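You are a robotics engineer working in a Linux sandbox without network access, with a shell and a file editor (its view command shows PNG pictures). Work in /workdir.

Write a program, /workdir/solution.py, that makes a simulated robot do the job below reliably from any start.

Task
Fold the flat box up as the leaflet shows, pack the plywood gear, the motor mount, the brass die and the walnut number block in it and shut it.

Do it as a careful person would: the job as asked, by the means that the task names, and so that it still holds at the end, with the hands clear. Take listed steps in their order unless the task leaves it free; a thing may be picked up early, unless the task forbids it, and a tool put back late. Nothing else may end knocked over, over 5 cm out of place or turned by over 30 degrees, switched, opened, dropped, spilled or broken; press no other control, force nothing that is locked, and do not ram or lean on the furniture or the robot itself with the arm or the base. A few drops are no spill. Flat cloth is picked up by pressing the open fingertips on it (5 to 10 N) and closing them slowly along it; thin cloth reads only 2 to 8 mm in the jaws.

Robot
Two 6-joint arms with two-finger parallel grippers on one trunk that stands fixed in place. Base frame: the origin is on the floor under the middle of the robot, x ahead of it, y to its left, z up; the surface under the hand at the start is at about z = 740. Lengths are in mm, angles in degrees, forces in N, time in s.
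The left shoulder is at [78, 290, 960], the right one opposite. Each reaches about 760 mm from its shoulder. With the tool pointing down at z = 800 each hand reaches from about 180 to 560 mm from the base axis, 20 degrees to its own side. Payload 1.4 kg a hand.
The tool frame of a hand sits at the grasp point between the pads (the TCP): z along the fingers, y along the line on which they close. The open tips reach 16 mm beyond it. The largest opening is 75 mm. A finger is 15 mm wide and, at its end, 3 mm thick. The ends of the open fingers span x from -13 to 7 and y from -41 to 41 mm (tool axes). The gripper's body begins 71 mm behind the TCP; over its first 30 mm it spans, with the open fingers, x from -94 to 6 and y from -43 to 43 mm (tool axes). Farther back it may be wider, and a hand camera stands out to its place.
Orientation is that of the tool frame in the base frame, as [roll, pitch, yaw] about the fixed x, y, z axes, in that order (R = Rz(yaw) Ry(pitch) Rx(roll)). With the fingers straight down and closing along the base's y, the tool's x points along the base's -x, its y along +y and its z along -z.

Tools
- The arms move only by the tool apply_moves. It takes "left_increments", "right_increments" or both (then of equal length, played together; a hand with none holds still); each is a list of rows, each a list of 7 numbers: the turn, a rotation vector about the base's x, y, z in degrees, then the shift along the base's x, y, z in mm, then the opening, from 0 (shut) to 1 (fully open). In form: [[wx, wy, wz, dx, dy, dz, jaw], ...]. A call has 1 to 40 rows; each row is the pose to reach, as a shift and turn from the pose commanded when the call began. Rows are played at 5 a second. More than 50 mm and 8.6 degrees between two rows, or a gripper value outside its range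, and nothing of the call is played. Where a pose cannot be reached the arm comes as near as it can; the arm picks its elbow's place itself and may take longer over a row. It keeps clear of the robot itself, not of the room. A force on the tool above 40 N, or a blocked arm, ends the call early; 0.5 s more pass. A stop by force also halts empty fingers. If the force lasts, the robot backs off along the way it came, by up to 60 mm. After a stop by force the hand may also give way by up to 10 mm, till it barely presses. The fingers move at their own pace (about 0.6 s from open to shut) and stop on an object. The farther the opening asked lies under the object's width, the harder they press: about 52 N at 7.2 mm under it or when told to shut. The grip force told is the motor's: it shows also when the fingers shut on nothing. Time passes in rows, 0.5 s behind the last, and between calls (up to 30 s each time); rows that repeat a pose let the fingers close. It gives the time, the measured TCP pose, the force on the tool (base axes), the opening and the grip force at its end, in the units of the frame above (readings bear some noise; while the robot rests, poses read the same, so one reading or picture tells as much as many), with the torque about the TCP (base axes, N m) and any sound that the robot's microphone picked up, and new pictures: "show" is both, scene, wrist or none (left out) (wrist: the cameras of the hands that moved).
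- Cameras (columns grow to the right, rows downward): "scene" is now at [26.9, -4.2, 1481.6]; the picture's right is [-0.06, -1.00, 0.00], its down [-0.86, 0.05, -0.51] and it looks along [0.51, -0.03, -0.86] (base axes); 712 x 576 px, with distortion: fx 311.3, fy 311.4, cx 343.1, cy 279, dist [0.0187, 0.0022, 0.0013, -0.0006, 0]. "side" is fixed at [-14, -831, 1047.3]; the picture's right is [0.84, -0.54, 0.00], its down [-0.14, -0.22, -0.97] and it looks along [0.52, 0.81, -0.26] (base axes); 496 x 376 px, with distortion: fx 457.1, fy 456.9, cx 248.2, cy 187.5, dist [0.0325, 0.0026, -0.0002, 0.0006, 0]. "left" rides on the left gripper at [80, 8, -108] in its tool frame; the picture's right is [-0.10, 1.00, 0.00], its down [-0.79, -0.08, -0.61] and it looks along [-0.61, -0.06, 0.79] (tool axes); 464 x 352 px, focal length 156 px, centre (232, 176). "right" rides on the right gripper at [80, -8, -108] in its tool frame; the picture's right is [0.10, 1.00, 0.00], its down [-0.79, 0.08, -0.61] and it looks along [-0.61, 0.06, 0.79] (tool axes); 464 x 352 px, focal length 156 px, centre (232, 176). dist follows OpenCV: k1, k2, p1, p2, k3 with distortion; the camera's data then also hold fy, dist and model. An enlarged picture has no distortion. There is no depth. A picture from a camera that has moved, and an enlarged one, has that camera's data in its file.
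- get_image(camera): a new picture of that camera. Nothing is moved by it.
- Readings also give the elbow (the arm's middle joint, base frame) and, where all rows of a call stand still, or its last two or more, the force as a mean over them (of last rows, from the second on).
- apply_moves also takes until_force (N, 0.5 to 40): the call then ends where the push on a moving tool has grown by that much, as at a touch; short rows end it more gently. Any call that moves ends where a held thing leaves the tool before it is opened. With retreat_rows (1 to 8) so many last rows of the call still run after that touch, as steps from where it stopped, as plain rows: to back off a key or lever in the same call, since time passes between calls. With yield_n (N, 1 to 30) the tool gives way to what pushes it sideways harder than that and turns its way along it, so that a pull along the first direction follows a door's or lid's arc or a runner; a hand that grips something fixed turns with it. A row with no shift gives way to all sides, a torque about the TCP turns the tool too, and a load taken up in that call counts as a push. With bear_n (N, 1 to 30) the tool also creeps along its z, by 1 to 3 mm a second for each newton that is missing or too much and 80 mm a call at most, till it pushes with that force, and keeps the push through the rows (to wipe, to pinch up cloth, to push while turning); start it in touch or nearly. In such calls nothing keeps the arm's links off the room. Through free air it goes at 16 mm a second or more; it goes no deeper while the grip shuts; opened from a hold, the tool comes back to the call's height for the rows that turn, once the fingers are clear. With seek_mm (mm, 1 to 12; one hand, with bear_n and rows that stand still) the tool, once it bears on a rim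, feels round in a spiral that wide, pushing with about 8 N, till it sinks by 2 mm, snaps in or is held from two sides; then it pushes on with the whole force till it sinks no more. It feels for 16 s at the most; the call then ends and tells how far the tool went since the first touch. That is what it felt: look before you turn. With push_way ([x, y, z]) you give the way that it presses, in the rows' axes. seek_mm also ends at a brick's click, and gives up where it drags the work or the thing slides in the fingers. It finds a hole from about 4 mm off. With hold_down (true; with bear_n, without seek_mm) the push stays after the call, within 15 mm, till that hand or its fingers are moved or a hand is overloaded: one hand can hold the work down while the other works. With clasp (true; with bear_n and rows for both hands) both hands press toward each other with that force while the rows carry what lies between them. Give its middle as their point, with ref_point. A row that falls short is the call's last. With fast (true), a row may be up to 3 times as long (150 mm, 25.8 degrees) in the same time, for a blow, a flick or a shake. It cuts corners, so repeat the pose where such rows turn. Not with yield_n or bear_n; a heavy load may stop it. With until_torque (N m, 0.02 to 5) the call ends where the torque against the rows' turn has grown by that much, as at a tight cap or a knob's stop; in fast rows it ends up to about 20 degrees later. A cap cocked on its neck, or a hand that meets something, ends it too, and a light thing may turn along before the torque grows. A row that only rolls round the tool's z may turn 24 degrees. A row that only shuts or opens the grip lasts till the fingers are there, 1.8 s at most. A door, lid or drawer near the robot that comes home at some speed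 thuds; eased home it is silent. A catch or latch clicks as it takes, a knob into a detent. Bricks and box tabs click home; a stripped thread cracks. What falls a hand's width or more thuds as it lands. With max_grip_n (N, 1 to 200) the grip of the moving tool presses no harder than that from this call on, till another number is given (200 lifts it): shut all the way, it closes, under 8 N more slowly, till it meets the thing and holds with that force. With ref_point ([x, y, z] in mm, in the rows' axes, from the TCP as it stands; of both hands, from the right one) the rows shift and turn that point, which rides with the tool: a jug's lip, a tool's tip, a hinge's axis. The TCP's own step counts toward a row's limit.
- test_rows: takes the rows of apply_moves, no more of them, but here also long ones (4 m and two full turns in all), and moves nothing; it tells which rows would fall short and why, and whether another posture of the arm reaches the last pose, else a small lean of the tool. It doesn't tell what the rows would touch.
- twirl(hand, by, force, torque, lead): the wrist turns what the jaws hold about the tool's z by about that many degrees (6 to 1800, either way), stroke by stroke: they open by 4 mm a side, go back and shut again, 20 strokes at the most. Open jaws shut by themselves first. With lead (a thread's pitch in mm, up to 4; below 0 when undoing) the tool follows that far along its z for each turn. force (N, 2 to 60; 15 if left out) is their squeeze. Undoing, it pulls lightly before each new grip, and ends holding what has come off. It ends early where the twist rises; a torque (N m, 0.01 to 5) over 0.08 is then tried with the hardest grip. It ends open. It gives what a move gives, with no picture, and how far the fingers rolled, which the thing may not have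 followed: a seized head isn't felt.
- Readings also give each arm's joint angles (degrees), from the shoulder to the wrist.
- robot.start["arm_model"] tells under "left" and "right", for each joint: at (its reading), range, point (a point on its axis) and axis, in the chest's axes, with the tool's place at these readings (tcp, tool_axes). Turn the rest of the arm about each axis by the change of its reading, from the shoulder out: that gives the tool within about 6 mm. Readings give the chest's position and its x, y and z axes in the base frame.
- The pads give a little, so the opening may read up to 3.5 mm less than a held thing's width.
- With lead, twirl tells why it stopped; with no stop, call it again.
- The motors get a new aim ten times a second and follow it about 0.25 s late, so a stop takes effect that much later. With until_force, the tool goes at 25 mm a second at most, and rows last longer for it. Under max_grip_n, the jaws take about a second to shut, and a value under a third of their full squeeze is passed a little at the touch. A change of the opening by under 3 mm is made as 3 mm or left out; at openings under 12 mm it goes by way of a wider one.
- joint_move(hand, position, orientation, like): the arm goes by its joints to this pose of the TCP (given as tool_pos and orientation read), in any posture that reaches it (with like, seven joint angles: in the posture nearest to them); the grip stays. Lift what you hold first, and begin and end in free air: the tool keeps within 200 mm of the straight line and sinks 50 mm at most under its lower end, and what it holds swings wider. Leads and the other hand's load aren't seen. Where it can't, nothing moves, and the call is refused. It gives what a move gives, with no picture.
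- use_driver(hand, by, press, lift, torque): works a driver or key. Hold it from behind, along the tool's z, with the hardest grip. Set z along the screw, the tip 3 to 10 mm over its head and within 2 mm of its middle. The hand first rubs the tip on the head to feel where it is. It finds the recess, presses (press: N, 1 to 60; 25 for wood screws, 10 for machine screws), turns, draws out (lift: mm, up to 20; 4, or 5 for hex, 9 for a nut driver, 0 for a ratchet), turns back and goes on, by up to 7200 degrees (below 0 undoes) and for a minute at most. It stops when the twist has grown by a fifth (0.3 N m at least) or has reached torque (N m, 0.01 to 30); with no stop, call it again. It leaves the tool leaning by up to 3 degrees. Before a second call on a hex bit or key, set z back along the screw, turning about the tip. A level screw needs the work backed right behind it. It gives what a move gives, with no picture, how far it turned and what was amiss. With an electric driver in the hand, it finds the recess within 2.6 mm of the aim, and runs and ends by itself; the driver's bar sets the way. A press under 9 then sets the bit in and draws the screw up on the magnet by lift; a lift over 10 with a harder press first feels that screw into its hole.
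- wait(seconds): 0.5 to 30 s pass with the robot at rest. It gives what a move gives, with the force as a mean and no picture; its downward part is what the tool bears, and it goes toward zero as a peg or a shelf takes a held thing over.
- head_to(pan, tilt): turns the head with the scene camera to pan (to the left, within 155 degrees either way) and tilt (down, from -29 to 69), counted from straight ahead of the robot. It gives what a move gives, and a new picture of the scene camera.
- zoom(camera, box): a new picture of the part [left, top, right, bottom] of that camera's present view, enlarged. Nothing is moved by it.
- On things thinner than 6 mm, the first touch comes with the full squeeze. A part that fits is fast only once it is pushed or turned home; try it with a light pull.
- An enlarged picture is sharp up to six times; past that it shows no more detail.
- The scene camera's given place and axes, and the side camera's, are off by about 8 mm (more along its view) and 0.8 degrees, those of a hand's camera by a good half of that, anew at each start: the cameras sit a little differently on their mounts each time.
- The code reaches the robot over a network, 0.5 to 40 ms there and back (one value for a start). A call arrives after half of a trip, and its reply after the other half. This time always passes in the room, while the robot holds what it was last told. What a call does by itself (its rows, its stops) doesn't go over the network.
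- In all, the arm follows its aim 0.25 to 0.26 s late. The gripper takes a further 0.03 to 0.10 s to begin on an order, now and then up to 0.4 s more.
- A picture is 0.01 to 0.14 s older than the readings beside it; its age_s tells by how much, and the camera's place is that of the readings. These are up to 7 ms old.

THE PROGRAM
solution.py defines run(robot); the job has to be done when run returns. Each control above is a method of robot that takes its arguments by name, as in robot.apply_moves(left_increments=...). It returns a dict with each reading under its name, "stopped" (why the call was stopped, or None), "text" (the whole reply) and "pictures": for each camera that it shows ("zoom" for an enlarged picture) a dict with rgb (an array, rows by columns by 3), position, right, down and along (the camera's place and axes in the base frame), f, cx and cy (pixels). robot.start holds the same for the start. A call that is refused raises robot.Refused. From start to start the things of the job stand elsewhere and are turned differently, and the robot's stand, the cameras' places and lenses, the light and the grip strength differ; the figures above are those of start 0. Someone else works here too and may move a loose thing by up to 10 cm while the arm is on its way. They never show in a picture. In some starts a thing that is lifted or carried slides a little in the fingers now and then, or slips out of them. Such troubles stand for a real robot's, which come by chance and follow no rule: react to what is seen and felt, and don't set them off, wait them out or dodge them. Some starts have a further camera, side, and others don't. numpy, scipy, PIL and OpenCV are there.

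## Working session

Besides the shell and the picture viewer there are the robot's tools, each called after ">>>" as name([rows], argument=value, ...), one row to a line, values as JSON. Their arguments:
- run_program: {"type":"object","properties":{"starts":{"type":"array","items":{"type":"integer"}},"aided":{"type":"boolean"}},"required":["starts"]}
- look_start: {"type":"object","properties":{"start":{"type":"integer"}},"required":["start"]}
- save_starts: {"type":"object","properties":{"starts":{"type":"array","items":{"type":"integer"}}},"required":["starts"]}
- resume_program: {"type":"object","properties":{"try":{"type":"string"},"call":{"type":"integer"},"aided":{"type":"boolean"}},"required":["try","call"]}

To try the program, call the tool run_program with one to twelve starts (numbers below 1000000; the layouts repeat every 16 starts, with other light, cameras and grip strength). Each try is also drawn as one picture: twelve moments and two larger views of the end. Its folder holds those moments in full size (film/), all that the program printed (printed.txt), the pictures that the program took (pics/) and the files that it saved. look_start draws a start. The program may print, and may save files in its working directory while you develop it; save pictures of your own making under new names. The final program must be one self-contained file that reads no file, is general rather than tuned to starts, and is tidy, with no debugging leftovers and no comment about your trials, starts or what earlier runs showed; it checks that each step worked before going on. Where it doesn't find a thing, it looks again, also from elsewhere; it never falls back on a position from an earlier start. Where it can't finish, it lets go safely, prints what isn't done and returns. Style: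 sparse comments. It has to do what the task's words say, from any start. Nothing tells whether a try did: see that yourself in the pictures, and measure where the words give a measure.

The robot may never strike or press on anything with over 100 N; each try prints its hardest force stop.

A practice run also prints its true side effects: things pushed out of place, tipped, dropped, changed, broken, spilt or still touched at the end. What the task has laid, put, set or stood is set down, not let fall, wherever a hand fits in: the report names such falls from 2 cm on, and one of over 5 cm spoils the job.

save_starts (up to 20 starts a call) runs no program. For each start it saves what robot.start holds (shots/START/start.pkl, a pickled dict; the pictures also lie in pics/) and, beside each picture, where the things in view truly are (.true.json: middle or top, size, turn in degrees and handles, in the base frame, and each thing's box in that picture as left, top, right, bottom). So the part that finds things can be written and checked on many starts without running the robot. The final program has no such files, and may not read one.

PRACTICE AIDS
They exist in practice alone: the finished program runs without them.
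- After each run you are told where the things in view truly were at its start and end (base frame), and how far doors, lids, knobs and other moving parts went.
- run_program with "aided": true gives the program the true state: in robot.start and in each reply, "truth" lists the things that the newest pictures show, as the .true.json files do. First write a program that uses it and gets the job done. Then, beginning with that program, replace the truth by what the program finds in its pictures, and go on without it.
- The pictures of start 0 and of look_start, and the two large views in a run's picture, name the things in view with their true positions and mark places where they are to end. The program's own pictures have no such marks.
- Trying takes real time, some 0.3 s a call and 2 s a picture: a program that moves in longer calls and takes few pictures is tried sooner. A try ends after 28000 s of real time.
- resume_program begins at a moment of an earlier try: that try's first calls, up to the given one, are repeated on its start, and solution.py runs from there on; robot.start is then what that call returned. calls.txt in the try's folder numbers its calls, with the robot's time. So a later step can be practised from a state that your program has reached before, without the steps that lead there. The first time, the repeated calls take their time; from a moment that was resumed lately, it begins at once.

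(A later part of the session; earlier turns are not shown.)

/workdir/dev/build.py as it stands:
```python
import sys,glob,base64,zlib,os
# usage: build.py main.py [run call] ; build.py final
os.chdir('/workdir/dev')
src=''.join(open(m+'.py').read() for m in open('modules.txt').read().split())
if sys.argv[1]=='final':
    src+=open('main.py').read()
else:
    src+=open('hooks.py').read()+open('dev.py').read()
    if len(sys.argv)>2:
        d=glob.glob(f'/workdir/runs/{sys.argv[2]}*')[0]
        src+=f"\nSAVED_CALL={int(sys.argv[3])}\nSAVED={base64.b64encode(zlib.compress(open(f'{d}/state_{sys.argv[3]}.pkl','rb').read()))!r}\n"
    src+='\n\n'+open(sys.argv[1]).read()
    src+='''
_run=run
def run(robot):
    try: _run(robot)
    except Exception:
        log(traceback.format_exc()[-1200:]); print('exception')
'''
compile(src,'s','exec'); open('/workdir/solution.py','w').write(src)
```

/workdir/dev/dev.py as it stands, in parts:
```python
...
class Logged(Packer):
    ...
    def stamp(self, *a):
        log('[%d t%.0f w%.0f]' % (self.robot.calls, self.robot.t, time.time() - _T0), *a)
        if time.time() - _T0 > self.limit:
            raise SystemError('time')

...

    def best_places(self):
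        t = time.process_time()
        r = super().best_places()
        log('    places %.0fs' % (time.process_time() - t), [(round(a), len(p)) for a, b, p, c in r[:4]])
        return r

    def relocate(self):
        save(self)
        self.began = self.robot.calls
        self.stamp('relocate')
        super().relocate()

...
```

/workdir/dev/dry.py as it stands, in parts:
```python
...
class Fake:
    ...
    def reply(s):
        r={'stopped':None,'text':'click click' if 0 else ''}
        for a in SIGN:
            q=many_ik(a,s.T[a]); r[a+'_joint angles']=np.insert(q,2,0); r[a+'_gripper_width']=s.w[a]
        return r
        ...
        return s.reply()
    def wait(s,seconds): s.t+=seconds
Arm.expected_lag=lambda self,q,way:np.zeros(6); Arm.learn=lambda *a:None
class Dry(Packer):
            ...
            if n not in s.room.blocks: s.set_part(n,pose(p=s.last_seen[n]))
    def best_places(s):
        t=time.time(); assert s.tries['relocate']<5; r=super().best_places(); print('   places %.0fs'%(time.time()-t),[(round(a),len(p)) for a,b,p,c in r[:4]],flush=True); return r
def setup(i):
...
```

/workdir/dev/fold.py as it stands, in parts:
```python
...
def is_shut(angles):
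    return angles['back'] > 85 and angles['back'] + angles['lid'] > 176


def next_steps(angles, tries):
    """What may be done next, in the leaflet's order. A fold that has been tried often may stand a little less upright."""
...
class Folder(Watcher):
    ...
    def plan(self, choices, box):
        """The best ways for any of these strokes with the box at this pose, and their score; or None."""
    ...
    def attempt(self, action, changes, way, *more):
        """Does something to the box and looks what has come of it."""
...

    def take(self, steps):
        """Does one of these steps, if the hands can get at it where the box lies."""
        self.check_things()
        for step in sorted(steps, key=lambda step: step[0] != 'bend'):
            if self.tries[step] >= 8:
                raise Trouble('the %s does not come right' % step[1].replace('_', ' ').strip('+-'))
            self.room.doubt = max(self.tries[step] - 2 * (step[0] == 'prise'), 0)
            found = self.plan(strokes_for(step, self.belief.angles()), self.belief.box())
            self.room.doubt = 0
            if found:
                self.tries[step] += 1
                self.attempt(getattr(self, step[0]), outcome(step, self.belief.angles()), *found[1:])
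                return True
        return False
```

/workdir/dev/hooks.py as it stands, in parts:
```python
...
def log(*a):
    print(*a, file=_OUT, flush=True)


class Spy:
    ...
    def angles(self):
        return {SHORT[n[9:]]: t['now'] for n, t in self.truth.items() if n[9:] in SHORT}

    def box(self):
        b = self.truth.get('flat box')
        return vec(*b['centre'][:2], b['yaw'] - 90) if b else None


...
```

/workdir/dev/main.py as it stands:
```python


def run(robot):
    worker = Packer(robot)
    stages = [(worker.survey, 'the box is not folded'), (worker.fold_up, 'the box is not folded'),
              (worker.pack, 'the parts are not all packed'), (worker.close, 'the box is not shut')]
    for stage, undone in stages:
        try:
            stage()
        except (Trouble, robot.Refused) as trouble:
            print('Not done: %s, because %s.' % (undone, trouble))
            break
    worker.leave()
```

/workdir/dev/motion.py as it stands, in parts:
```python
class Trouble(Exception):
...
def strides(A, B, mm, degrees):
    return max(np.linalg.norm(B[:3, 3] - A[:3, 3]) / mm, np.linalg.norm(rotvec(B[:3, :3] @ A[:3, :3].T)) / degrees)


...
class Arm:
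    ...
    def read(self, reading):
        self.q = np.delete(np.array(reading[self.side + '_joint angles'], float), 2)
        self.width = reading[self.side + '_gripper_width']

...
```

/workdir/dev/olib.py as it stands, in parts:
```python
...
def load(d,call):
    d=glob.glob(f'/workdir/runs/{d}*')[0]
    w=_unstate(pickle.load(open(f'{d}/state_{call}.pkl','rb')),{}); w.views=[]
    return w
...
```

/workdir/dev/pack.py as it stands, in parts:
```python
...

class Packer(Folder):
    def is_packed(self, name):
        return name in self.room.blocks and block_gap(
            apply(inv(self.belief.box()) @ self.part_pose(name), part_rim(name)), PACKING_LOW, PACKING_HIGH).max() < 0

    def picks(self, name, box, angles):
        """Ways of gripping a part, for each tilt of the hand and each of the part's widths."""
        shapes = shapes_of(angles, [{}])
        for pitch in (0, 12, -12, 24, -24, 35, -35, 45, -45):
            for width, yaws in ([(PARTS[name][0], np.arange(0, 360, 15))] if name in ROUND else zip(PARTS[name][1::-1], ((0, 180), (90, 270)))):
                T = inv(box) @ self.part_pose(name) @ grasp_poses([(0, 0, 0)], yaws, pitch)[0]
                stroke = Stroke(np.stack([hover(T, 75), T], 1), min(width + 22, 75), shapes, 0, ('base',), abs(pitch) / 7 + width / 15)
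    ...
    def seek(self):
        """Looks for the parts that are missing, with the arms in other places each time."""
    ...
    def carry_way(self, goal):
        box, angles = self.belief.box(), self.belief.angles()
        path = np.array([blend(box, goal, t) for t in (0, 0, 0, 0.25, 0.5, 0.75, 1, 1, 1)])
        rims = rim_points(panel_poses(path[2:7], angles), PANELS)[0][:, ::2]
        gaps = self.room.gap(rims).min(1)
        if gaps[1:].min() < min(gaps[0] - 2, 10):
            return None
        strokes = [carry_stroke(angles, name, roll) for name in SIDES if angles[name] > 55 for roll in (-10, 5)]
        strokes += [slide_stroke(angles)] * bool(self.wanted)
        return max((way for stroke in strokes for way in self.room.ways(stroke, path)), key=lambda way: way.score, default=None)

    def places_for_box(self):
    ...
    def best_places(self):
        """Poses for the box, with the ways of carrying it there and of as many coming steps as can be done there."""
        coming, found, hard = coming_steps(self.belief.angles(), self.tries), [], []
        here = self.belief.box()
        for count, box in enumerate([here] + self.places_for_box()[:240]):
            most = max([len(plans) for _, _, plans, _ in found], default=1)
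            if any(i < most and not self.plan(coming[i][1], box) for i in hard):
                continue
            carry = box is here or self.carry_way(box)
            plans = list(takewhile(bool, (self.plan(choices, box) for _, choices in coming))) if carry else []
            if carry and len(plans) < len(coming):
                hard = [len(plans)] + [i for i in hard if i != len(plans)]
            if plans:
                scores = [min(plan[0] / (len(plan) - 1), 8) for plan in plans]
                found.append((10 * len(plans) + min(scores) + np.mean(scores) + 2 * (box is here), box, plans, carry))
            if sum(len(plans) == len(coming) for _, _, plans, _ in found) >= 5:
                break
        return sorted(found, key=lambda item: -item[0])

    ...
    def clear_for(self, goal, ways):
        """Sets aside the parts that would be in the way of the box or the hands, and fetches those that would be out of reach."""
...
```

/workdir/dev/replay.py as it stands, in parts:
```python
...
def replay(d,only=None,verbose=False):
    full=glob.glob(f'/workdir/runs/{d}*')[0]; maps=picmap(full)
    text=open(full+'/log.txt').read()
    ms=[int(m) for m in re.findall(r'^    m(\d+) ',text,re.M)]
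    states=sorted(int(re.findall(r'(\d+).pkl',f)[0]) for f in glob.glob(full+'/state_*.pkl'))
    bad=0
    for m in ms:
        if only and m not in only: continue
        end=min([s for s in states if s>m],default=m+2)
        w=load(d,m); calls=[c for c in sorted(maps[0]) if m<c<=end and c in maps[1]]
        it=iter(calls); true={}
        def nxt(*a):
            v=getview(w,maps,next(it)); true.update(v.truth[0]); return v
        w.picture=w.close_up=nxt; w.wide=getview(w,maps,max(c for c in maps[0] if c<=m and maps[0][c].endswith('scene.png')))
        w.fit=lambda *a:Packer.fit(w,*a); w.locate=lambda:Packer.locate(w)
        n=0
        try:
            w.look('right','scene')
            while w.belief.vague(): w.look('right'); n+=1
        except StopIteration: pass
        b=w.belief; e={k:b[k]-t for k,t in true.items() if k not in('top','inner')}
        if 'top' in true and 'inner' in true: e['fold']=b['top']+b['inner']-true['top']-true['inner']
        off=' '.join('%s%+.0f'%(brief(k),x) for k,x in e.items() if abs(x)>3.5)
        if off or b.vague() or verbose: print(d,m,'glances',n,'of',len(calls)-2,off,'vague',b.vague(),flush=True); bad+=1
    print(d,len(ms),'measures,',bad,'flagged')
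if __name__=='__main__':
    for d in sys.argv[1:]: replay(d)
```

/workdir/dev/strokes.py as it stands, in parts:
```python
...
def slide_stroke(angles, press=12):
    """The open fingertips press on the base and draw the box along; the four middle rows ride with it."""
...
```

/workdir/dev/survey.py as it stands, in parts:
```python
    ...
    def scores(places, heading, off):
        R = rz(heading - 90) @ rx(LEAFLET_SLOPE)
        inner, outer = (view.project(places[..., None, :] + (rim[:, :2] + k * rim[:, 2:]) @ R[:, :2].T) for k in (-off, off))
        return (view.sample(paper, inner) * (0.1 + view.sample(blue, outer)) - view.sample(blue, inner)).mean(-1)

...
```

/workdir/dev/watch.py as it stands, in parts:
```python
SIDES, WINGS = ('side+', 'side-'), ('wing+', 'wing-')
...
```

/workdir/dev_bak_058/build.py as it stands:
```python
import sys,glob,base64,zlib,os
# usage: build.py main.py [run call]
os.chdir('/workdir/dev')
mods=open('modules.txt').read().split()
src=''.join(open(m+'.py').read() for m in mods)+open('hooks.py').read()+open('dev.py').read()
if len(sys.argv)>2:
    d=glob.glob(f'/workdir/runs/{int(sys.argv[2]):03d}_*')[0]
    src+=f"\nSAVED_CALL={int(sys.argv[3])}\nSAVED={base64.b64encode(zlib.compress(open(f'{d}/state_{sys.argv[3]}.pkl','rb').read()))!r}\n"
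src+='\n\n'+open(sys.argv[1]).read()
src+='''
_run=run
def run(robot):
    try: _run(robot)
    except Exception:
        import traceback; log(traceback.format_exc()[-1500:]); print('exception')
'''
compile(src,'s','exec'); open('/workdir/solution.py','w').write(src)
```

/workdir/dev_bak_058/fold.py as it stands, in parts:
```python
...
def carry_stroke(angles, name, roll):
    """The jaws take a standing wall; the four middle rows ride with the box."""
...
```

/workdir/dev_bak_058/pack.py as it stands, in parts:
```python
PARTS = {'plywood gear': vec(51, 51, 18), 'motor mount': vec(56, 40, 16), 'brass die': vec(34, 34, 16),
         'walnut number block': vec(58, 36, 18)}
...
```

View /tmp/a.png

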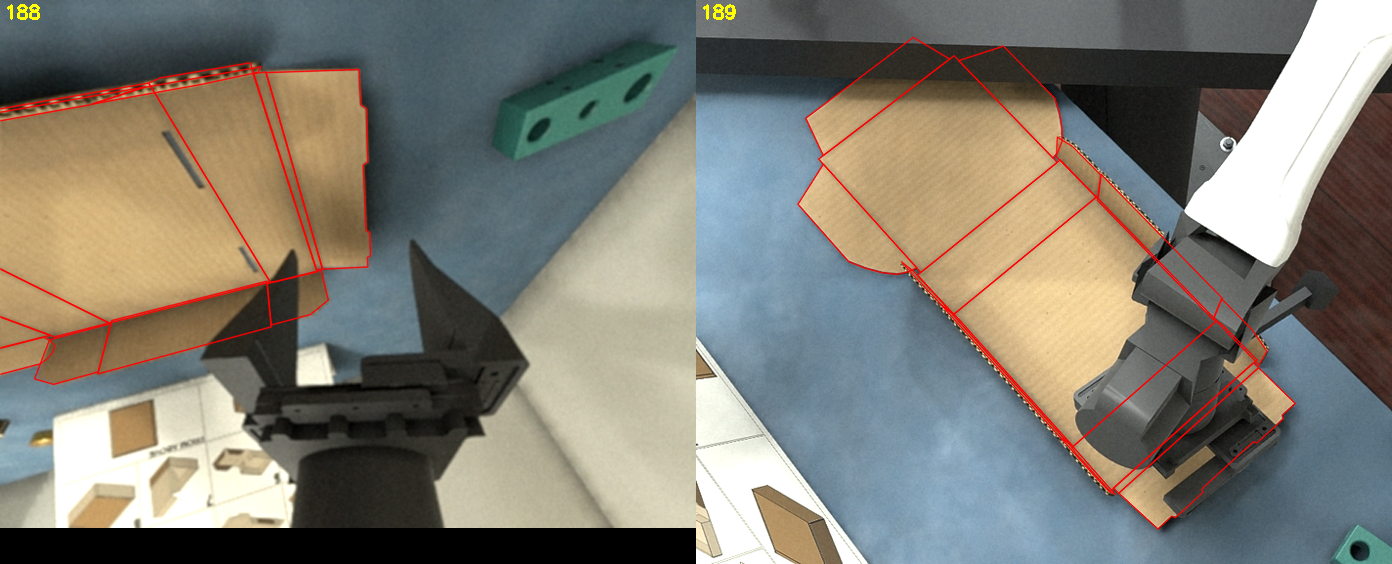

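```bash
cd /workdir/dev; cat > t4.py <<'E'
import pickle,numpy as np
out={}
for p in (0,1):
    X,Y,H,o=pickle.load(open(f'/tmp/maps{p}.pkl','rb')); out.update(o)
K=sorted(out); M=np.nan_to_num(np.array([out[k][1] for k in K]),nan=-20)
print('heading',' '.join('%3d'%h for h in H))
for k in K: print('%2d %-18s'%(k,' '.join(out[k][0])),' '.join('%3.0f'%v for v in np.sort(M[k].reshape(-1,len(H)),0)[-4]))
def best(ks,n=6):
    m=M[list(ks)].min(0)+0.01*M[list(ks)].mean(0); idx=np.dstack(np.unravel_index(np.argsort(-m.ravel()),m.shape))[0][:n]
    print(list(ks)[0],'-',list(ks)[-1],' '.join('(%d,%d,%d):%.0f'%(X[i],Y[j],H[l],m[i,j,l]) for i,j,l in idx))
for ks in [range(0,4),range(0,5),range(4,9),range(4,10),range(0,10),range(9,10),range(10,12),range(10,16),range(12,14),range(14,16),range(16,18),range(16,19),range(10,19),range(4,12),range(4,14),range(0,19)]: best(ks)
E
python3 t4.py
```

```text
heading  10  26  42  58  74  90 106 122 138 154 170
 0 prise side+         16  16  15  14  13   8  13  14  15  16  16
 1 prise side-         16  16  16  16  16  16  16  16  16  16  16
 2 bend side+          14  14  13   9   7   7   7   9  13  14  14
 3 bend side-          14  14  14  14  14  14  14  14  14  14  14
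 4 prise top            3   4   4   4   4   4   4   4   4   4   4
 5 sweep back_ear+     13  12  11  13  15  16  16  16  15  15  14
 6 sweep back_ear-     13  15  15  13  14  14  14  13  12  10  12
 7 sweep front_ear+    13  15  15  16  16  16  15  14  13  11  11
 8 sweep front_ear-    10   8   6   9  11  14  14  14  14  13  14
 9 roll front         -20 -20 -20  10   9   4   6  11   9  -4 -20
10 prise flap          -5  12  15  16  16  16  16  15   9   1 -20
11 bend flap           -8   7   9  13  14  14  14  13   8  -2 -20
12 prise wing+         15  12  16  15  12  10  10   7   5   3   2
13 prise wing-         16  16  16  16  16  16  13  10   3  -1  -3
14 bend wing+          11  10  13   9   8   7   7   4   0  -1  -2
15 bend wing-          10  14  14  14  14  14  12   3  -3  -8  -6
16 lift back            2   3   5   9  12  13  14  13  10 -20 -20
17 sweep back         -20 -20   5  10  10  10  10   9   4 -20 -20
18 shut lid           -20   5  11  13  14  14  13  13   9 -20 -20
0 - 3 (400,180,154):14 (400,-180,26):14 (360,-240,26):14 (360,-240,10):14 (360,-240,170):14 (360,-180,26):14
0 - 4 (320,180,10):4 (320,-240,10):4 (440,-240,170):4 (360,-240,58):4 (360,180,74):4 (440,180,138):4
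4 - 8 (360,0,90):4 (360,-180,90):4 (360,60,90):4 (400,0,90):4 (400,60,90):4 (360,120,90):4
4 - 9 (400,0,90):4 (400,0,74):4 (440,60,106):4 (400,-180,90):4 (400,120,106):4 (400,60,106):4
0 - 9 (400,-180,90):4 (400,120,106):4 (400,60,106):4 (400,0,74):4 (400,-120,106):4 (360,60,74):3
9 - 9 (480,60,122):14 (440,120,122):13 (480,0,122):13 (480,120,122):11 (360,-120,74):11 (440,60,122):10
10 - 11 (320,-60,106):14 (320,0,106):14 (360,-240,90):14 (360,-60,90):14 (360,-180,90):14 (360,-120,90):14
10 - 15 (520,120,42):10 (360,0,90):8 (520,-120,42):8 (520,-180,42):8 (480,-180,58):8 (480,-60,58):8
12 - 13 (520,0,42):16 (520,-60,42):16 (520,-120,42):16 (520,60,42):16 (480,60,58):16 (520,-180,10):16
14 - 15 (520,60,42):14 (520,0,42):14 (520,-60,26):14 (520,-60,42):14 (520,120,42):13 (520,0,26):13
16 - 17 (360,0,90):11 (400,0,90):11 (400,-60,90):10 (360,-60,90):10 (400,60,106):10 (360,0,106):10
16 - 18 (360,0,90):11 (400,0,90):11 (400,-60,90):10 (360,-60,90):10 (400,60,106):10 (360,0,106):10
10 - 18 (360,0,90):8 (440,-60,74):8 (440,-120,74):8 (400,0,74):8 (320,-60,106):8 (360,-60,90):8
4 - 11 (400,-180,90):4 (400,0,90):4 (400,0,74):4 (400,60,106):4 (440,60,106):4 (400,120,106):4
4 - 13 (400,-180,90):4 (400,0,74):4 (400,0,90):4 (400,-120,106):4 (400,60,90):2 (360,-120,90):2
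0 - 18 (400,-180,90):4 (400,0,74):4 (400,-120,106):4 (360,-120,90):2 (400,60,90):2 (360,-60,90):2
```

```bash
cd /workdir/dev; cat > edit.py <<'E'
def sub(f,a,b,n=1):
    f='/workdir/dev/'+f
    s=open(f).read(); assert s.count(a)>=1,(f,a); open(f,'w').write(s.replace(a,b) if n==0 else s.replace(a,b,n))
def between_(f,a,b,new):
    f='/workdir/dev/'+f
    s=open(f).read(); i=s.index(a); j=s.index(b,i) if b else len(s); open(f,'w').write(s[:i]+new+s[j:])
E
python3 - <<'E'
from edit import *
sub('fold.py','''    def take(self, steps):
        """Does one of these steps, if the hands can get at it where the box lies."""''','''    def take(self, steps):
        """Does one of these steps, if the hands can get at it where the box lies; awkwardly only once moving the box has been tried."""''')
sub('fold.py',"""            if found:
                self.tries[step] += 1""","""            if found and (found[0] / (len(found) - 1) > -2 or self.tries['relocate', steps[0]]):
                self.tries[step] += 1""")
sub('pack.py',"""        strokes = [carry_stroke(angles, name, roll) for name in SIDES if angles[name] > 55 for roll in (-10, 5)]
        strokes += [slide_stroke(angles)] * bool(self.wanted)
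        return max((way for stroke in strokes for way in self.room.ways(stroke, path)), key=lambda way: way.score, default=None)
""","""        strokes = [carry_stroke(angles, name, roll) for name in SIDES if angles[name] > 55 for roll in (-10, 5)] or [slide_stroke(angles)]
        return max((way for stroke in strokes for way in self.room.ways(stroke, path)), key=lambda way: way.score, default=None)
""")
sub('pack.py',"def best_places(self):","def best_places(self, urgency):")
sub('pack.py',"min(scores) + np.mean(scores) + 2 * (box is here)","min(scores) + np.mean(scores) + urgency * scores[0] + 2 * (box is here)")
between_('pack.py',"    def relocate(self):",None,'''    def relocate(self, step):
        """Sets aside the parts that are in the way and slides the box to where the hands can get at this step and those after it."""
        self.tries['relocate', step] += 1
        if self.tries['relocate', step] > 5:
            raise Trouble('there is no place where the hands can get at the box')
        if self.wanted:
            self.seek()
        parts = {name: self.room.blocks.pop(name) for name in PARTS if name in self.room.blocks}
        places = self.best_places(self.tries['relocate', step] ** 2 / 2)
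        self.room.blocks.update(parts)
        for _, goal, plans, carry in places[:6]:
            ways = [way for plan in plans for way in plan[1:]] + [carry] * (carry is not True)
            if self.clear_for(goal, ways) and (way := carry is True or self.carry_way(goal)):
                if way is not True:
                    self.attempt(self.carry, {side: (self.belief[side], 5) for side in SIDES if self.belief[side] > 55}, way, goal)
                self.placed = strides(self.belief.box(), goal, 25, 7) < 1
                return

    def fold_up(self):
        while steps := next_steps(self.belief.angles(), self.tries):
            ready = self.placed or steps[0][1] in SIDES or self.tries['relocate', steps[0]] > 1
            if not (ready and self.take(steps)):
                self.relocate(steps[0])

    def close(self):
        self.wanted, step = (), ('shut', 'lid')
        for name in PARTS:
            self.room.blocks.pop(name)
        while not is_shut(self.belief.angles()):
            if not self.take([step]):
                self.relocate(step)
''')
sub('pack.py',"class Packer(Folder):\n","class Packer(Folder):\n    placed = False\n\n")
sub('dev.py',"def best_places(self):","def best_places(self, *a):"); sub('dev.py',"super().best_places()","super().best_places(*a)")
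sub('dev.py',"def relocate(self):","def relocate(self, step):"); sub('dev.py',"super().relocate()","super().relocate(step)"); sub('dev.py',"self.stamp('relocate')","self.stamp('relocate', step)")
sub('dry.py',"def best_places(s):","def best_places(s,*a):"); sub('dry.py',"assert s.tries['relocate']<5; r=super().best_places()","r=super().best_places(*a)")
sub('dry.py',"    def wait(s,seconds)","    def joint_move(s,**k): return s.reply()\n    def wait(s,seconds)")
E
cat r_all.py; export OMP_NUM_THREADS=1 OPENBLAS_NUM_THREADS=1; (timeout 500 python3 dry.py 8 2 > /tmp/dry_a.txt 2>&1 &) ; timeout 500 python3 dry.py 14 7; sleep 20; cat /tmp/dry_a.txt
```

```text
def run(robot):
    staged(Logged(Spy(robot)))
== 14 [ 325. -154.   33.]
   places 24s [(159, 15), (156, 15), (156, 15), (153, 15)]
   prR15 beR4 prR16 beR14 dieL10>(520,182) mountR6>(562,-238) gearL-14>(604,266) drR7 drR10 drR11 drR13 blockR-9>(366,-588) CARRYR16(400,-60,80) prL1 swR31 swR28 swL31 swL22 roL16 prR16 beR14 prR14 beR8 prR16 beR13 liR22 swR21 pkR10/16 pkL11/13 pkR2/13 pkL1/8 shR27
   robot 594 s, 206 calls, cpu 57 s
== 7 [ 292. -309.   25.]
   ('none of', [('bend', 'side+')]) 0s 52
   places 44s [(172, 16), (171, 16), (169, 16), (158, 16)]
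   prR11 prR15 beR4 drR14 mountR-10>(562,-280) drR10 drR12 gearR-9>(310,-560) CARRYR15(360,-80,86) beR7 prL2 swR31 swR28 swL31 swL20 roL13 prR16 beR14 prR6 beR4 prR16 beR12 liR24 swR21 pkR13/16 pkR3/16 pkR7/13 blockR0>(520,-182) pkR9/11 shR27
   robot 593 s, 195 calls, cpu 79 s
== 8 [ 261.   62. -262.]
   ('none of', [('prise', 'side+')]) 0s 41
   places 24s [(182, 17), (182, 17), (181, 17), (180, 17)]
   prL16 beL8 CARRYR13(400,-60,80) prR8 beR5 prL1 swR31 swR28 swL31 swL20 roL16 prR16 beR14 prR14 beR8 prR16 beR13 liR22 swR21 pkL11/13 pkL9/10 pkL10/9 pkL4/-7 shR27
   robot 486 s, 163 calls, cpu 49 s
== 2 [ 268. -203.   70.]
   ('none of', [('prise', 'side+')]) 0s 38
   places 30s [(177, 17), (113, 10), (73, 7), (41, 3)]
   ('none of', [('bend', 'wing+')]) 0s 332
   places 10s [(59, 4), (59, 4), (57, 4), (42, 4)]
   prR16 beR8 gearR9>(548,-112) drL11 drL12 CARRYR15(380,-60,74) prR12 beR7 prL2 swR30 swR28 swL31 swL21 roL17 prR15 beR11 prR-0 prR15 beR12 blockL-9>(422,154) CARRYL16(400,0,74) beR8 liR18 swR19 pkL14/16 pkR6/13 pkL-7/9 drL15 pkL-4/4 shR27
   robot 564 s, 194 calls, cpu 77 s
```

```bash
cd /workdir/dev; python3 build.py r_all.py; (sleep 240; top -b -n 1 | head -15 > /tmp/top.txt) > /dev/null 2>&1 &
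```

```text
(no output)
```

>>> run_program(starts=[30,24,18,22], aided=true)

```text
start 30: the program ran to its end; ended at 489 s after 247 calls; force stops 1, the hardest at 40 N; side effects: none; picture: runs/063_start30/film.png
truly, at the start (base frame, mm): flat box middle [325.0, -154.0, 741.0], turned 123.0 degrees; plywood gear middle [702.0, 155.0, 749.0], turned 101.0 degrees; flat box inside top [324.0, -155.0, 743.0], turned 123.0 degrees; motor mount middle [558.0, -33.0, 748.0], turned 109.0 degrees; brass die middle [504.0, 60.0, 748.0], turned 18.0 degrees; walnut number block middle [713.0, -9.0, 749.0], turned 27.0 degrees; flat box back wall middle [236.0, -213.0, 741.0], turned to -0.0 degrees (shut 90.0, open 0.0); flat box right side middle [264.0, -60.0, 741.0], turned to -0.0 degrees (shut 90.0, open 0.0); flat box right back ear middle [175.0, -119.0, 741.0], turned to 0.0 degrees (shut 90.0, open 0.0); flat box front wall middle [415.0, -96.0, 741.0], turned to -0.0 degrees (shut 90.0, open 0.0); flat box left side middle [387.0, -248.0, 741.0], turned to 0.0 degrees (shut 90.0, open 0.0); flat box left back ear middle [297.0, -306.0, 741.0], turned to 0.0 degrees (shut 90.0, open 0.0); flat box wall top middle [439.0, -80.0, 741.0], turned to -0.0 degrees (shut 90.0, open 0.0); flat box right front ear middle [354.0, -2.0, 741.0], turned to -0.0 degrees (shut 90.0, open 0.0); flat box left front ear middle [477.0, -189.0, 741.0], turned to -0.0 degrees (shut 90.0, open 0.0); flat box inner wall middle [463.0, -64.0, 741.0], turned to -0.0 degrees (shut 90.0, open 0.0)
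truly, at the end (base frame, mm): flat box middle [323.0, -159.0, 741.0], turned 125.0 degrees; plywood gear middle [604.0, 55.0, 749.0], turned 95.0 degrees; flat box inside top [321.0, -160.0, 743.0], turned 125.0 degrees; motor mount middle [376.0, -574.0, 748.0], turned 125.0 degrees; brass die middle [558.0, -187.0, 748.0], turned 27.0 degrees; walnut number block middle [267.0, -617.0, 749.0], turned -53.0 degrees; flat box left back ear middle [286.0, -294.0, 767.0], turned to -0.5 degrees (shut 90.0, open 0.0); flat box left side middle [374.0, -233.0, 767.0], turned to 83.0 degrees (shut 90.0, open 0.0); flat box left front ear middle [462.0, -171.0, 767.0], turned to -0.5 degrees (shut 90.0, open 0.0); flat box left lid wing middle [206.0, -364.0, 742.0], turned to 0.0 degrees (shut 90.0, open 0.0); box leaflet middle [613.0, -401.0, 873.0], turned -134.0 degrees; flat box back wall middle [235.0, -220.0, 742.0], turned to 0.0 degrees (shut 90.0, open 0.0); flat box lid middle [151.0, -279.0, 742.0], turned to -0.0 degrees (shut 90.0, open 0.0); flat box front wall middle [411.0, -98.0, 742.0], turned to 0.1 degrees (shut 90.0, open 0.0); flat box right back ear middle [183.0, -146.0, 767.0], turned to -0.4 degrees (shut 90.0, open 0.0); flat box right side middle [271.0, -85.0, 767.0], turned to 82.2 degrees (shut 90.0, open 0.0)
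truly, parts that move: flat box back wall turns from 90 (shut) to 0 (open) degrees: -0 at the start, -0 to 0.1 on the way, 0 at the end; flat box right side turns from 90 (shut) to 0 (open) degrees: -0 at the start, -0 to 140.6 on the way, 82.2 at the end; flat box right back ear turns from 90 (shut) to 0 (open) degrees: 0 at the start, -9.5 to 0 on the way, -0.4 at the end; flat box front wall turns from 90 (shut) to 0 (open) degrees: -0 at the start, -0 to 0.5 on the way, 0.1 at the end; flat box left side turns from 90 (shut) to 0 (open) degrees: 0 at the start, 0 to 140.5 on the way, 83 at the end; flat box left back ear turns from 90 (shut) to 0 (open) degrees: 0 at the start, -9.2 to 0.1 on the way, -0.5 at the end; flat box wall top turns from 90 (shut) to 0 (open) degrees: -0 at the start, -0.1 to -0 on the way, -0.1 at the end; flat box right front ear turns from 90 (shut) to 0 (open) degrees: -0 at the start, -9.3 to -0 on the way, -0.4 at the end
trouble the walnut number block is not to be seen

start 24: the program ran to its end; ended at 1211 s after 574 calls; force stops 1, the hardest at 41 N; side effects: none; picture: runs/063_start24/film.png
truly, at the start (base frame, mm): flat box middle [261.0, 62.0, 741.0], turned -172.0 degrees; plywood gear middle [343.0, 376.0, 749.0], turned -27.0 degrees; flat box inside top [262.0, 61.0, 743.0], turned -172.0 degrees; motor mount middle [551.0, 526.0, 748.0], turned 84.0 degrees; brass die middle [356.0, 568.0, 748.0], turned -124.0 degrees; walnut number block middle [534.0, 392.0, 749.0], turned -13.0 degrees; flat box back wall middle [276.0, -44.0, 741.0], turned to -0.0 degrees (shut 90.0, open 0.0); flat box left side middle [372.0, 77.0, 741.0], turned to 0.0 degrees (shut 90.0, open 0.0);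 flat box right side middle [150.0, 47.0, 741.0], turned to -0.0 degrees (shut 90.0, open 0.0); flat box inner wall middle [239.0, 225.0, 741.0], turned to -0.0 degrees (shut 90.0, open 0.0); flat box left back ear middle [387.0, -28.0, 741.0], turned to 0.0 degrees (shut 90.0, open 0.0); flat box right back ear middle [165.0, -59.0, 741.0], turned to 0.0 degrees (shut 90.0, open 0.0); flat box front wall middle [247.0, 169.0, 741.0], turned to -0.0 degrees (shut 90.0, open 0.0); flat box wall top middle [243.0, 197.0, 741.0], turned to -0.0 degrees (shut 90.0, open 0.0); flat box left front ear middle [358.0, 184.0, 741.0], turned to -0.0 degrees (shut 90.0, open 0.0); flat box lid middle [290.0, -145.0, 741.0], turned to 0.0 degrees (shut 90.0, open 0.0)
truly, at the end (base frame, mm): flat box middle [380.0, -70.0, 741.0], turned 168.0 degrees; plywood gear middle [343.0, 376.0, 749.0], turned -27.0 degrees; flat box inside top [379.0, -72.0, 743.0], turned 168.0 degrees; motor mount middle [551.0, 526.0, 748.0], turned 84.0 degrees; brass die middle [356.0, 568.0, 748.0], turned -124.0 degrees; walnut number block middle [534.0, 392.0, 749.0], turned -13.0 degrees; flat box left lid wing middle [437.0, -299.0, 742.0], turned to 0.3 degrees (shut 90.0, open 0.0); flat box lid middle [338.0, -275.0, 742.0], turned to -0.2 degrees (shut 90.0, open 0.0); flat box lid flap middle [318.0, -371.0, 742.0], turned to 0.1 degrees (shut 90.0, open 0.0); flat box left back ear middle [430.0, -163.0, 775.0], turned to 84.5 degrees (shut 90.0, open 0.0); guide rod middle [445.0, -530.0, 809.0], turned -90.0 degrees; flat box back wall middle [358.0, -176.0, 742.0], turned to 0.1 degrees (shut 90.0, open 0.0); flat box right lid wing middle [237.0, -258.0, 742.0], turned to 0.4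 degrees (shut 90.0, open 0.0); flat box right back ear middle [297.0, -137.0, 775.0], turned to 83.0 degrees (shut 90.0, open 0.0); carriage middle [255.0, 485.0, 754.0], turned -79.0 degrees; lead screw middle [445.0, -585.0, 816.0], turned -90.0 degrees
truly, parts that move: flat box back wall turns from 90 (shut) to 0 (open) degrees: -0 at the start, -0.3 to 0.3 on the way, 0.1 at the end; flat box left side turns from 90 (shut) to 0 (open) degrees: 0 at the start, 0 to 121.7 on the way, 71.7 at the end; flat box right side turns from 90 (shut) to 0 (open) degrees: -0 at the start, -0 to 122.8 on the way, 71.9 at the end; flat box inner wall turns from 90 (shut) to 0 (open) degrees: -0 at the start, -0 to 100.5 on the way, 57.1 at the end; flat box left back ear turns from 90 (shut) to 0 (open) degrees: 0 at the start, 0 to 146.5 on the way, 84.5 at the end; flat box right back ear turns from 90 (shut) to 0 (open) degrees: 0 at the start, 0 to 148.1 on the way, 83 at the end; flat box front wall turns from 90 (shut) to 0 (open) degrees: -0 at the start, -0.4 to 96.5 on the way, 55 at the end; flat box wall top turns from 90 (shut) to 0 (open) degrees: -0 at the start, -0.1 to 16.3 on the way, 5.8 at the end
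trouble the front does not come right

start 18: the program ran to its end; ended at 382 s after 180 calls; force stops 0; side effects: none; picture: runs/063_start18/film.png
truly, at the start (base frame, mm): flat box middle [268.0, -203.0, 741.0], turned 160.0 degrees; plywood gear middle [465.0, -12.0, 749.0], turned -94.0 degrees; flat box inside top [267.0, -205.0, 743.0], turned 160.0 degrees; motor mount middle [577.0, 38.0, 748.0], turned 51.0 degrees; brass die middle [614.0, 110.0, 748.0], turned -97.0 degrees; walnut number block middle [670.0, 26.0, 749.0], turned -101.0 degrees; flat box left side middle [373.0, -242.0, 741.0], turned to 0.0 degrees (shut 90.0, open 0.0); flat box left back ear middle [336.0, -342.0, 741.0], turned to 0.0 degrees (shut 90.0, open 0.0); box leaflet middle [525.0, -403.0, 873.0], turned -127.0 degrees; flat box left front ear middle [410.0, -141.0, 741.0], turned to -0.0 degrees (shut 90.0, open 0.0); flat box back wall middle [231.0, -304.0, 741.0], turned to -0.0 degrees (shut 90.0, open 0.0); flat box inner wall middle [325.0, -49.0, 741.0], turned to -0.0 degrees (shut 90.0, open 0.0); flat box front wall middle [305.0, -103.0, 741.0], turned to -0.0 degrees (shut 90.0, open 0.0); flat box wall top middle [315.0, -76.0, 741.0], turned to -0.0 degrees (shut 90.0, open 0.0); carriage middle [523.0, 163.0, 754.0], turned -124.0 degrees; flat box left lid wing middle [290.0, -438.0, 741.0], turned to 0.0 degrees (shut 90.0, open 0.0)
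truly, at the end (base frame, mm): flat box middle [258.0, -197.0, 741.0], turned 162.0 degrees; plywood gear middle [519.0, -78.0, 749.0], turned -92.0 degrees; flat box inside top [258.0, -199.0, 743.0], turned 162.0 degrees; motor mount middle [577.0, 38.0, 748.0], turned 51.0 degrees; brass die middle [614.0, 110.0, 748.0], turned -97.0 degrees; walnut number block middle [655.0, 36.0, 749.0], turned -100.0 degrees; flat box left back ear middle [316.0, -328.0, 766.0], turned to 0.1 degrees (shut 90.0, open 0.0); box leaflet middle [525.0, -403.0, 873.0], turned -127.0 degrees; flat box left side middle [348.0, -226.0, 766.0], turned to 71.5 degrees (shut 90.0, open 0.0); flat box left lid wing middle [290.0, -431.0, 742.0], turned to 0.1 degrees (shut 90.0, open 0.0); flat box back wall middle [226.0, -299.0, 742.0], turned to 0.0 degrees (shut 90.0, open 0.0); flat box left front ear middle [381.0, -124.0, 766.0], turned to 0.0 degrees (shut 90.0, open 0.0); flat box lid middle [195.0, -396.0, 742.0], turned to -0.0 degrees (shut 90.0, open 0.0); carriage middle [523.0, 163.0, 754.0], turned -124.0 degrees; flat box front wall middle [291.0, -95.0, 742.0], turned to 0.1 degrees (shut 90.0, open 0.0); flat box lid flap middle [165.0, -489.0, 741.0], turned to 0.0 degrees (shut 90.0, open 0.0)
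truly, parts that move: flat box left side turns from 90 (shut) to 0 (open) degrees: 0 at the start, 0 to 121.8 on the way, 71.5 at the end; flat box left back ear turns from 90 (shut) to 0 (open) degrees: 0 at the start, 0 to 0.1 on the way, 0.1 at the end; flat box left front ear turns from 90 (shut) to 0 (open) degrees: -0 at the start, -0 to -0 on the way, 0 at the end; flat box back wall turns from 90 (shut) to 0 (open) degrees: -0 at the start, -0 to 0.1 on the way, 0 at the end; flat box inner wall turns from 90 (shut) to 0 (open) degrees: -0 at the start, -0 to -0 on the way, -0 at the end; flat box front wall turns from 90 (shut) to 0 (open) degrees: -0 at the start, -0 to 0.3 on the way, 0.1 at the end; flat box wall top turns from 90 (shut) to 0 (open) degrees: -0 at the start, -0 to -0 on the way, -0 at the end; flat box left lid wing turns from 90 (shut) to 0 (open) degrees: 0 at the start, 0 to 0.1 on the way, 0.1 at the end
trouble the walnut number block can not be brought to its place

start 22: the program ran to its end; ended at 479 s after 191 calls; force stops 1, the hardest at 40 N; side effects: none; picture: runs/063_start22/film.png
truly, at the start (base frame, mm): flat box middle [341.0, -128.0, 741.0], turned 126.0 degrees; plywood gear middle [436.0, 114.0, 749.0], turned -122.0 degrees; flat box inside top [340.0, -129.0, 743.0], turned 126.0 degrees; motor mount middle [688.0, 167.0, 748.0], turned 15.0 degrees; brass die middle [526.0, 166.0, 748.0], turned 120.0 degrees; walnut number block middle [611.0, 50.0, 749.0], turned 145.0 degrees; flat box right side middle [276.0, -37.0, 741.0], turned to 0.0 degrees (shut 90.0, open 0.0); flat box right back ear middle [190.0, -99.0, 741.0], turned to 0.0 degrees (shut 90.0, open 0.0);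 flat box right front ear middle [364.0, 25.0, 741.0], turned to -0.0 degrees (shut 90.0, open 0.0); flat box back wall middle [254.0, -191.0, 741.0], turned to -0.0 degrees (shut 90.0, open 0.0); flat box right lid wing middle [109.0, -169.0, 741.0], turned to 0.0 degrees (shut 90.0, open 0.0); flat box front wall middle [429.0, -66.0, 741.0], turned to -0.0 degrees (shut 90.0, open 0.0); flat box lid middle [171.0, -250.0, 741.0], turned to 0.0 degrees (shut 90.0, open 0.0); flat box left side middle [407.0, -220.0, 741.0], turned to 0.0 degrees (shut 90.0, open 0.0); flat box wall top middle [452.0, -49.0, 741.0], turned to -0.0 degrees (shut 90.0, open 0.0); flat box left back ear middle [320.0, -281.0, 741.0], turned to 0.0 degrees (shut 90.0, open 0.0)
truly, at the end (base frame, mm): flat box middle [404.0, 2.0, 742.0], turned 164.0 degrees; plywood gear middle [568.0, -153.0, 749.0], turned -85.0 degrees; flat box inside top [403.0, 1.0, 743.0], turned 164.0 degrees; motor mount middle [612.0, 348.0, 748.0], turned 37.0 degrees; brass die middle [261.0, -482.0, 748.0], turned -27.0 degrees; walnut number block middle [611.0, 50.0, 749.0], turned 145.0 degrees; box leaflet middle [551.0, -376.0, 873.0], turned -138.0 degrees; flat box lid flap middle [319.0, -292.0, 742.0], turned to 0.0 degrees (shut 90.0, open 0.0); flat box left lid wing middle [442.0, -230.0, 742.0], turned to 0.1 degrees (shut 90.0, open 0.0); flat box lid middle [346.0, -199.0, 741.0], turned to 0.0 degrees (shut 90.0, open 0.0); flat box right front ear middle [346.0, 131.0, 767.0], turned to -0.2 degrees (shut 90.0, open 0.0); flat box left back ear middle [463.0, -126.0, 766.0], turned to 0.2 degrees (shut 90.0, open 0.0); flat box inner wall middle [449.0, 160.0, 746.0], turned to 7.3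 degrees (shut 90.0, open 0.0); flat box right lid wing middle [247.0, -174.0, 742.0], turned to 0.0 degrees (shut 90.0, open 0.0); flat box wall top middle [441.0, 133.0, 742.0], turned to 1.8 degrees (shut 90.0, open 0.0); flat box back wall middle [374.0, -101.0, 742.0], turned to 0.1 degrees (shut 90.0, open 0.0)
truly, parts that move: flat box right side turns from 90 (shut) to 0 (open) degrees: 0 at the start, 0 to 140.5 on the way, 79.3 at the end; flat box right back ear turns from 90 (shut) to 0 (open) degrees: 0 at the start, -9.2 to 0 on the way, -0.2 at the end; flat box right front ear turns from 90 (shut) to 0 (open) degrees: -0 at the start, -9 to -0 on the way, -0.2 at the end; flat box back wall turns from 90 (shut) to 0 (open) degrees: -0 at the start, -0.2 to 0.1 on the way, 0.1 at the end; flat box right lid wing turns from 90 (shut) to 0 (open) degrees: 0 at the start, 0 to 0 on the way, 0 at the end; flat box front wall turns from 90 (shut) to 0 (open) degrees: -0 at the start, -0.3 to 1 on the way, -0.3 at the end; flat box lid turns from 90 (shut) to 0 (open) degrees: 0 at the start, -0.1 to 0.1 on the way, 0 at the end; flat box left side turns from 90 (shut) to 0 (open) degrees: 0 at the start, 0 to 129.2 on the way, 75.5 at the end
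trouble there is no place where the hands can get at the box
```

```bash
cd /workdir/dev; head -14 /tmp/top.txt | cut -c1-110; cat > lg.py <<'E'
"""lg.py run_start [from_call [to_call]]: compact log"""
import sys,glob,re
def show(d,a=0,b=9999):
    t=open(glob.glob(f'/workdir/runs/{d}*')[0]+'/log.txt').read(); out=[]; call=0
    for l in t.split('\n'):
        m=re.match(r'\[(\d+) t(\d+) w(\d+)\] (.*)',l)
        if m: call=int(m[1]); l='\n%s t%s %s'%(m[1],m[2],m[4])
        elif l.startswith(('TROUBLE','end','Trace')): l='\n'+l
        else: l=' '+l.strip()
        if 'SAVED' in l or re.match(r' s\d+$',l) or not a<=call<=b: continue
        l=re.sub(r"[(),']+"," ",l) if l.startswith('\n') else l
        l=re.sub(r"\(the readings.*?\[","[",l).replace('right','R').replace('left','L').replace(' tilt 0','').replace('walnut number ','').replace('plywood ','').replace('motor ','').replace('brass ','').replace('spot ','@').replace('box ','').replace('stopped in row','stop r').replace('the force on the tool passed its limit at','')
        out.append(re.sub(' +',' ',l)[:260])
    print(''.join(out))
if __name__=='__main__': show(sys.argv[1],*map(int,sys.argv[2:]))
E
for s in 30 18 22; do echo "=== $s"; python3 lg.py 063_start$s 60; done
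```

```text
top - 06:23:01 up  7:28,  0 users,  load average: 1.54, 1.55, 1.95
Tasks: 97 total, 1 running, 96 sleep, 0 d-sleep, 0 stopped, 0 zombie
%Cpu(s): 18.6 us,  4.7 sy,  0.0 ni, 76.7 id,  0.0 wa,  0.0 hi,  0.0 si,  0.0 st 
MiB Mem :   3984.7 total,   2739.2 free,   1050.5 used,    419.0 buff/cache     
MiB Swap:      0.0 total,      0.0 free,      0.0 used.   2934.3 avail Mem 

  PID USER      PR  NI    VIRT    RES    SHR S  %CPU  %MEM     TIME+ COMMAND
 8555 agent     20   0  595984 218544  55196 S  34.2   5.4   0:40.00 python3.13
  435 root      20   0   49460  33052   5536 S   4.9   0.8   3:12.26 python3.13
 7868 root      20   0       0      0      0 I   4.9   0.0   0:10.78 kdamond.0
    1 root      10 -10   68812  15984   9204 S   0.0   0.4   0:50.45 process_a+
    2 root      20   0       0      0      0 S   0.0   0.0   0:00.02 kthreadd
    3 root      20   0       0      0      0 S   0.0   0.0   0:00.00 pool_work+
    4 root       0 -20       0      0      0 I   0.0   0.0   0:00.00 kworker/R+
=== 30

63 t138 s62 prise side+ R 15 15 m69 g0 331,-160,32 e4,-0,-0.7 | s+ 42/41
72 t154 s71 bend side+ R 4 4 m80 g0 330,-160,32 e4,0,0.2 | s+ 84/83
83 t187 s82 prise side- R 16 16 m88 g0 330,-160,32 e4,-0,-0.6 |
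91 t203 s90 prise side- R 16 16 m96 g0 328,-159,33 e4,-1,-0.4 | s- 20/20
99 t218 s98 prise side- R 16 16 m105 g0 326,-157,33 e3,0,0.2 | s- 37/38
108 t233 s107 bend side- R 14 14 m114 g0 326,-159,35 e3,-0,-0.4 | s- 83/83
116 t255 relocate prise top  places 25s [(159, 15), (156, 15), (156, 15), (155, 15)]
117 t255 transfer die R 6 7 False @119 R die [508. 59.] e4,-1,0 @127 R die [ 560. -189.] e2,-2,0
128 t300 transfer mount R 5 5 False @130 R mount [562. -34.] e4,-1,1 @138 R mount [ 377. -576.] e1,-2,-1
139 t320 drag gear L 6 @142 L gear [699. 146.] e-3,-9,0 @144 L gear [695. 146.] e-7,-9,0
145 t332 drag gear L 9 @147 L gear [699. 148.] e-3,-7,0 >> 148 stop r 16 (L hand): 40 N MISHAP stop r 16 (L hand): 40 N ['drag', 'follow', 'play', 'send', 'send'] m150 g0 326,-160,35 e3,-1,-0.5 |
153 t342 drag gear L 8 @156 L gear [701. 150.] e-1,-5,0 @158 L gear [695. 149.] e-5,-6,0
159 t352 transfer gear L -13 -11 False @161 L gear [702. 153.] e2,-2,0 @169 L gear [605. 56.] e1,1,0
170 t369 drag block R 7 @175 R block [717. -14.] e4,-5,1 @177 R block [699. -23.] e3,-7,-1
178 t389 drag block R 10 @180 R block [700. -21.] e4,-5,1 @182 R block [689. -26.] e3,-5,1
183 t397 drag block R 11 @185 R block [689. -26.] e3,-5,1 @187 R block [675. -33.] e3,-6,1
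188 t405 drag block R 12 @190 R block [675. -34.] e3,-7,-1 @192 R block [666. -36.] e3,-5,1
193 t413 transfer block R -12 -6 False @195 R block [661. -36.] e-2,-5,1 MISHAP stop r 5 (R hand): the held thing L the tool; the commanded pose is now the measured one ['transfer', 'follow', 'play', 'send', 'send'] m202 g0 326,-159,35 e3,-0,-0.5 | @205 scene block no @210 scene block no @211 scene block no @212 scene block no @214 R block no @215 scene block no @216 scene block no @217 scene block no @220 scene block no @221 scene block no @222 scene block no @224 R block no @225 scene block no @226 scene block no @227 scene block no @230 scene block no @231 scene block no @232 scene block no @234 R block no @235 scene block no @236 scene block no @237 scene block no @240 scene block no @241 scene block no @242 scene block no @244 R block no
TROUBLE the block is not to be seen [ fold_up relocate relocate clear_for <genexpr> bring_near handle handle seek ]
end 488.8 { back : 0 s+ : 82 be+ : 0 front : 0 s- : 83 be- : 0 top : 0 fe+ : 0 fe- : 0 inner : 0 w- : 0 lid : 0 w+ : 0 flap : 0} 
=== 18

66 t150 s65 prise side- R 16 16 m71 g0 268,-196,73 e9,4,0.7 | s- 40/39
74 t164 s73 bend side- R 16 8 m79 g0 267,-194,73 e9,3,1.0 | s- 72/72
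82 t187 no way for [ prise side+ ]
82 t187 relocate prise side+  places 47s [(187, 18), (122, 11), (89, 8), (49, 4)]
83 t187 transfer gear R 9 8 False @85 R gear [469. -7.] e4,5,0 MISHAP the gear is not in the jaws ['transfer'] m89 g0 267,-193,73 e9,4,1.0 | @92 scene gear no @95 scene gear [526. -71.] e7,7,0
95 t241 drag block L 10 @97 L block [670. 34.] e0,8,1 @99 L block [668. 36.] e-2,10,1
100 t255 drag block L 11 @102 L block [671. 34.] e1,8,1 @104 L block [665. 36.] e-3,9,1
105 t263 drag block L 12 @107 L block [667. 36.] e-1,9,1 @109 L block [652. 46.] e-5,10,-1
110 t271 drag block L 13 @112 L block [658. 46.] e1,10,1 @114 L block [656. 45.] e-1,9,1
115 t280 drag block L 13 @117 L block [658. 45.] e1,9,1 @119 L block [656. 44.] e-1,9,1
120 t287 drag block L 13 @122 L block [657. 44.] e0,9,1 @124 L block [654. 48.] e-1,10,1
125 t295 drag block L 13 @127 L block [655. 48.] e0,10,1 @129 L block [654. 47.] e-1,9,1
130 t303 drag block L 13 @132 L block [655. 47.] e0,9,1 @134 L block [652. 48.] e-3,10,1
135 t311 drag block L 13 @137 L block [656. 48.] e1,10,1 @139 L block [654. 47.] e-1,9,1
140 t318 drag block L 13 @142 L block [655. 47.] e0,9,1 @144 L block [654. 47.] e-1,9,1
145 t326 drag block L 13 @147 L block [656. 47.] e1,9,1 @149 L block [653. 47.] e-2,10,-0
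150 t333 drag block L 13 @152 L block [654. 46.] e-1,9,-0 @154 L block [654. 47.] e0,10,-0
155 t341 drag block L 13 @157 L block [655. 46.] e1,9,-0 @159 L block [652. 46.] e-3,9,-0
160 t349 drag block L 13 @162 L block [654. 46.] e-1,9,-0 @164 L block [652. 46.] e-3,9,-0
165 t356 drag block L 13 @167 L block [655. 45.] e0,8,-0 @169 L block [652. 45.] e-3,9,-0
170 t364 drag block L 13 @172 L block [655. 45.] e0,9,-0 @174 L block [653. 45.] e-2,9,-0
175 t372 drag block L 13
TROUBLE the block can not be brought to its place [ fold_up relocate relocate clear_for <genexpr> bring_near handle handle ]
end 382.2 { s- : 72 be- : 0 fe- : 0 back : 0 inner : 0 front : 0 top : 0 w- : 0 lid : 0 flap : 0 be+ : 0 s+ : 0 fe+ : 0 w+ : 0} 
=== 22

68 t171 s67 bend side+ R 4 4 m73 g0 337,-133,34 e-2,-4,-0.9 | s+ 84/83
76 t195 s75 prise side- R 16 16 m81 g0 336,-131,34 e-2,-3,-1.0 | s- 6/4
84 t211 s83 prise side- R 16 16 m89 g0 337,-133,34 e-2,-3,-1.0 |
92 t226 s91 prise side- R 16 16 m97 g0 335,-132,34 e-2,-4,-0.8 | s- 22/21
100 t239 s99 prise side- R 16 16 m105 g0 333,-130,35 e-2,-3,-0.5 | s- 37/37
108 t252 s107 bend side- R 14 14 m113 g0 326,-128,35 e-2,-4,-1.0 | s- 76/76
115 t274 relocate prise top  places 27s [(174, 16), (171, 16), (165, 16), (165, 16)]
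116 t274 transfer gear R 6 6 False @118 R gear [435. 107.] e-1,-7,0 @126 R gear [ 564. -160.] e-4,-7,0
127 t321 transfer die R -10 -6 False @129 R die [524. 153.] e-2,-13,0 @138 R die [ 255. -481.] e-6,1,0
139 t347 transfer mount L -11 -7 False @141 L mount [690. 155.] e2,-12,-1 >> 142 stop r 7 (L hand): 40 N MISHAP stop r 7 (L hand): 40 N ['transfer', 'follow', 'play', 'send', 'send'] m144 g0 326,-128,35 e-2,-4,-1.1 |
147 t357 transfer mount L -14 -7 False @150 L mount [692. 157.] e4,-10,-1 @158 L mount [616. 339.] e4,-9,-1
159 t375 s115 carry [400. 0.] 74.0 R 16 27 fit refused 166 R locate True [403.1 -3.9 72.8] [403. 1. 74.] fit refused 166 R m165 g0 403,-4,73 e-0,-5,-1.2 | s+ 80/79
169 t390 s168 prise top L 12 4 m175 g0 403,-2,73 e-1,-4,-0.9 | front -2/-0 top 12/2! inner -0/7!
178 t408 no way for [ prise top ]
178 t408 relocate prise top  places 15s []
180 t408 no way for [ prise top ]
180 t408 relocate prise top  places 14s []
182 t408 no way for [ prise top ]
182 t408 relocate prise top  places 17s []
184 t408 no way for [ prise top ]
184 t408 relocate prise top  places 16s []
186 t408 no way for [ prise top ]
186 t408 relocate prise top 
TROUBLE there is no place where the hands can get at the [ fold_up relocate relocate ]
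end 479.4 { s+ : 79 be+ : 0 fe+ : 0 back : 0 w+ : 0 front : 0 lid : 0 s- : 76 top : 2 be- : 0 w- : 0 fe- : -1 inner : 7 flap : 0} 
```

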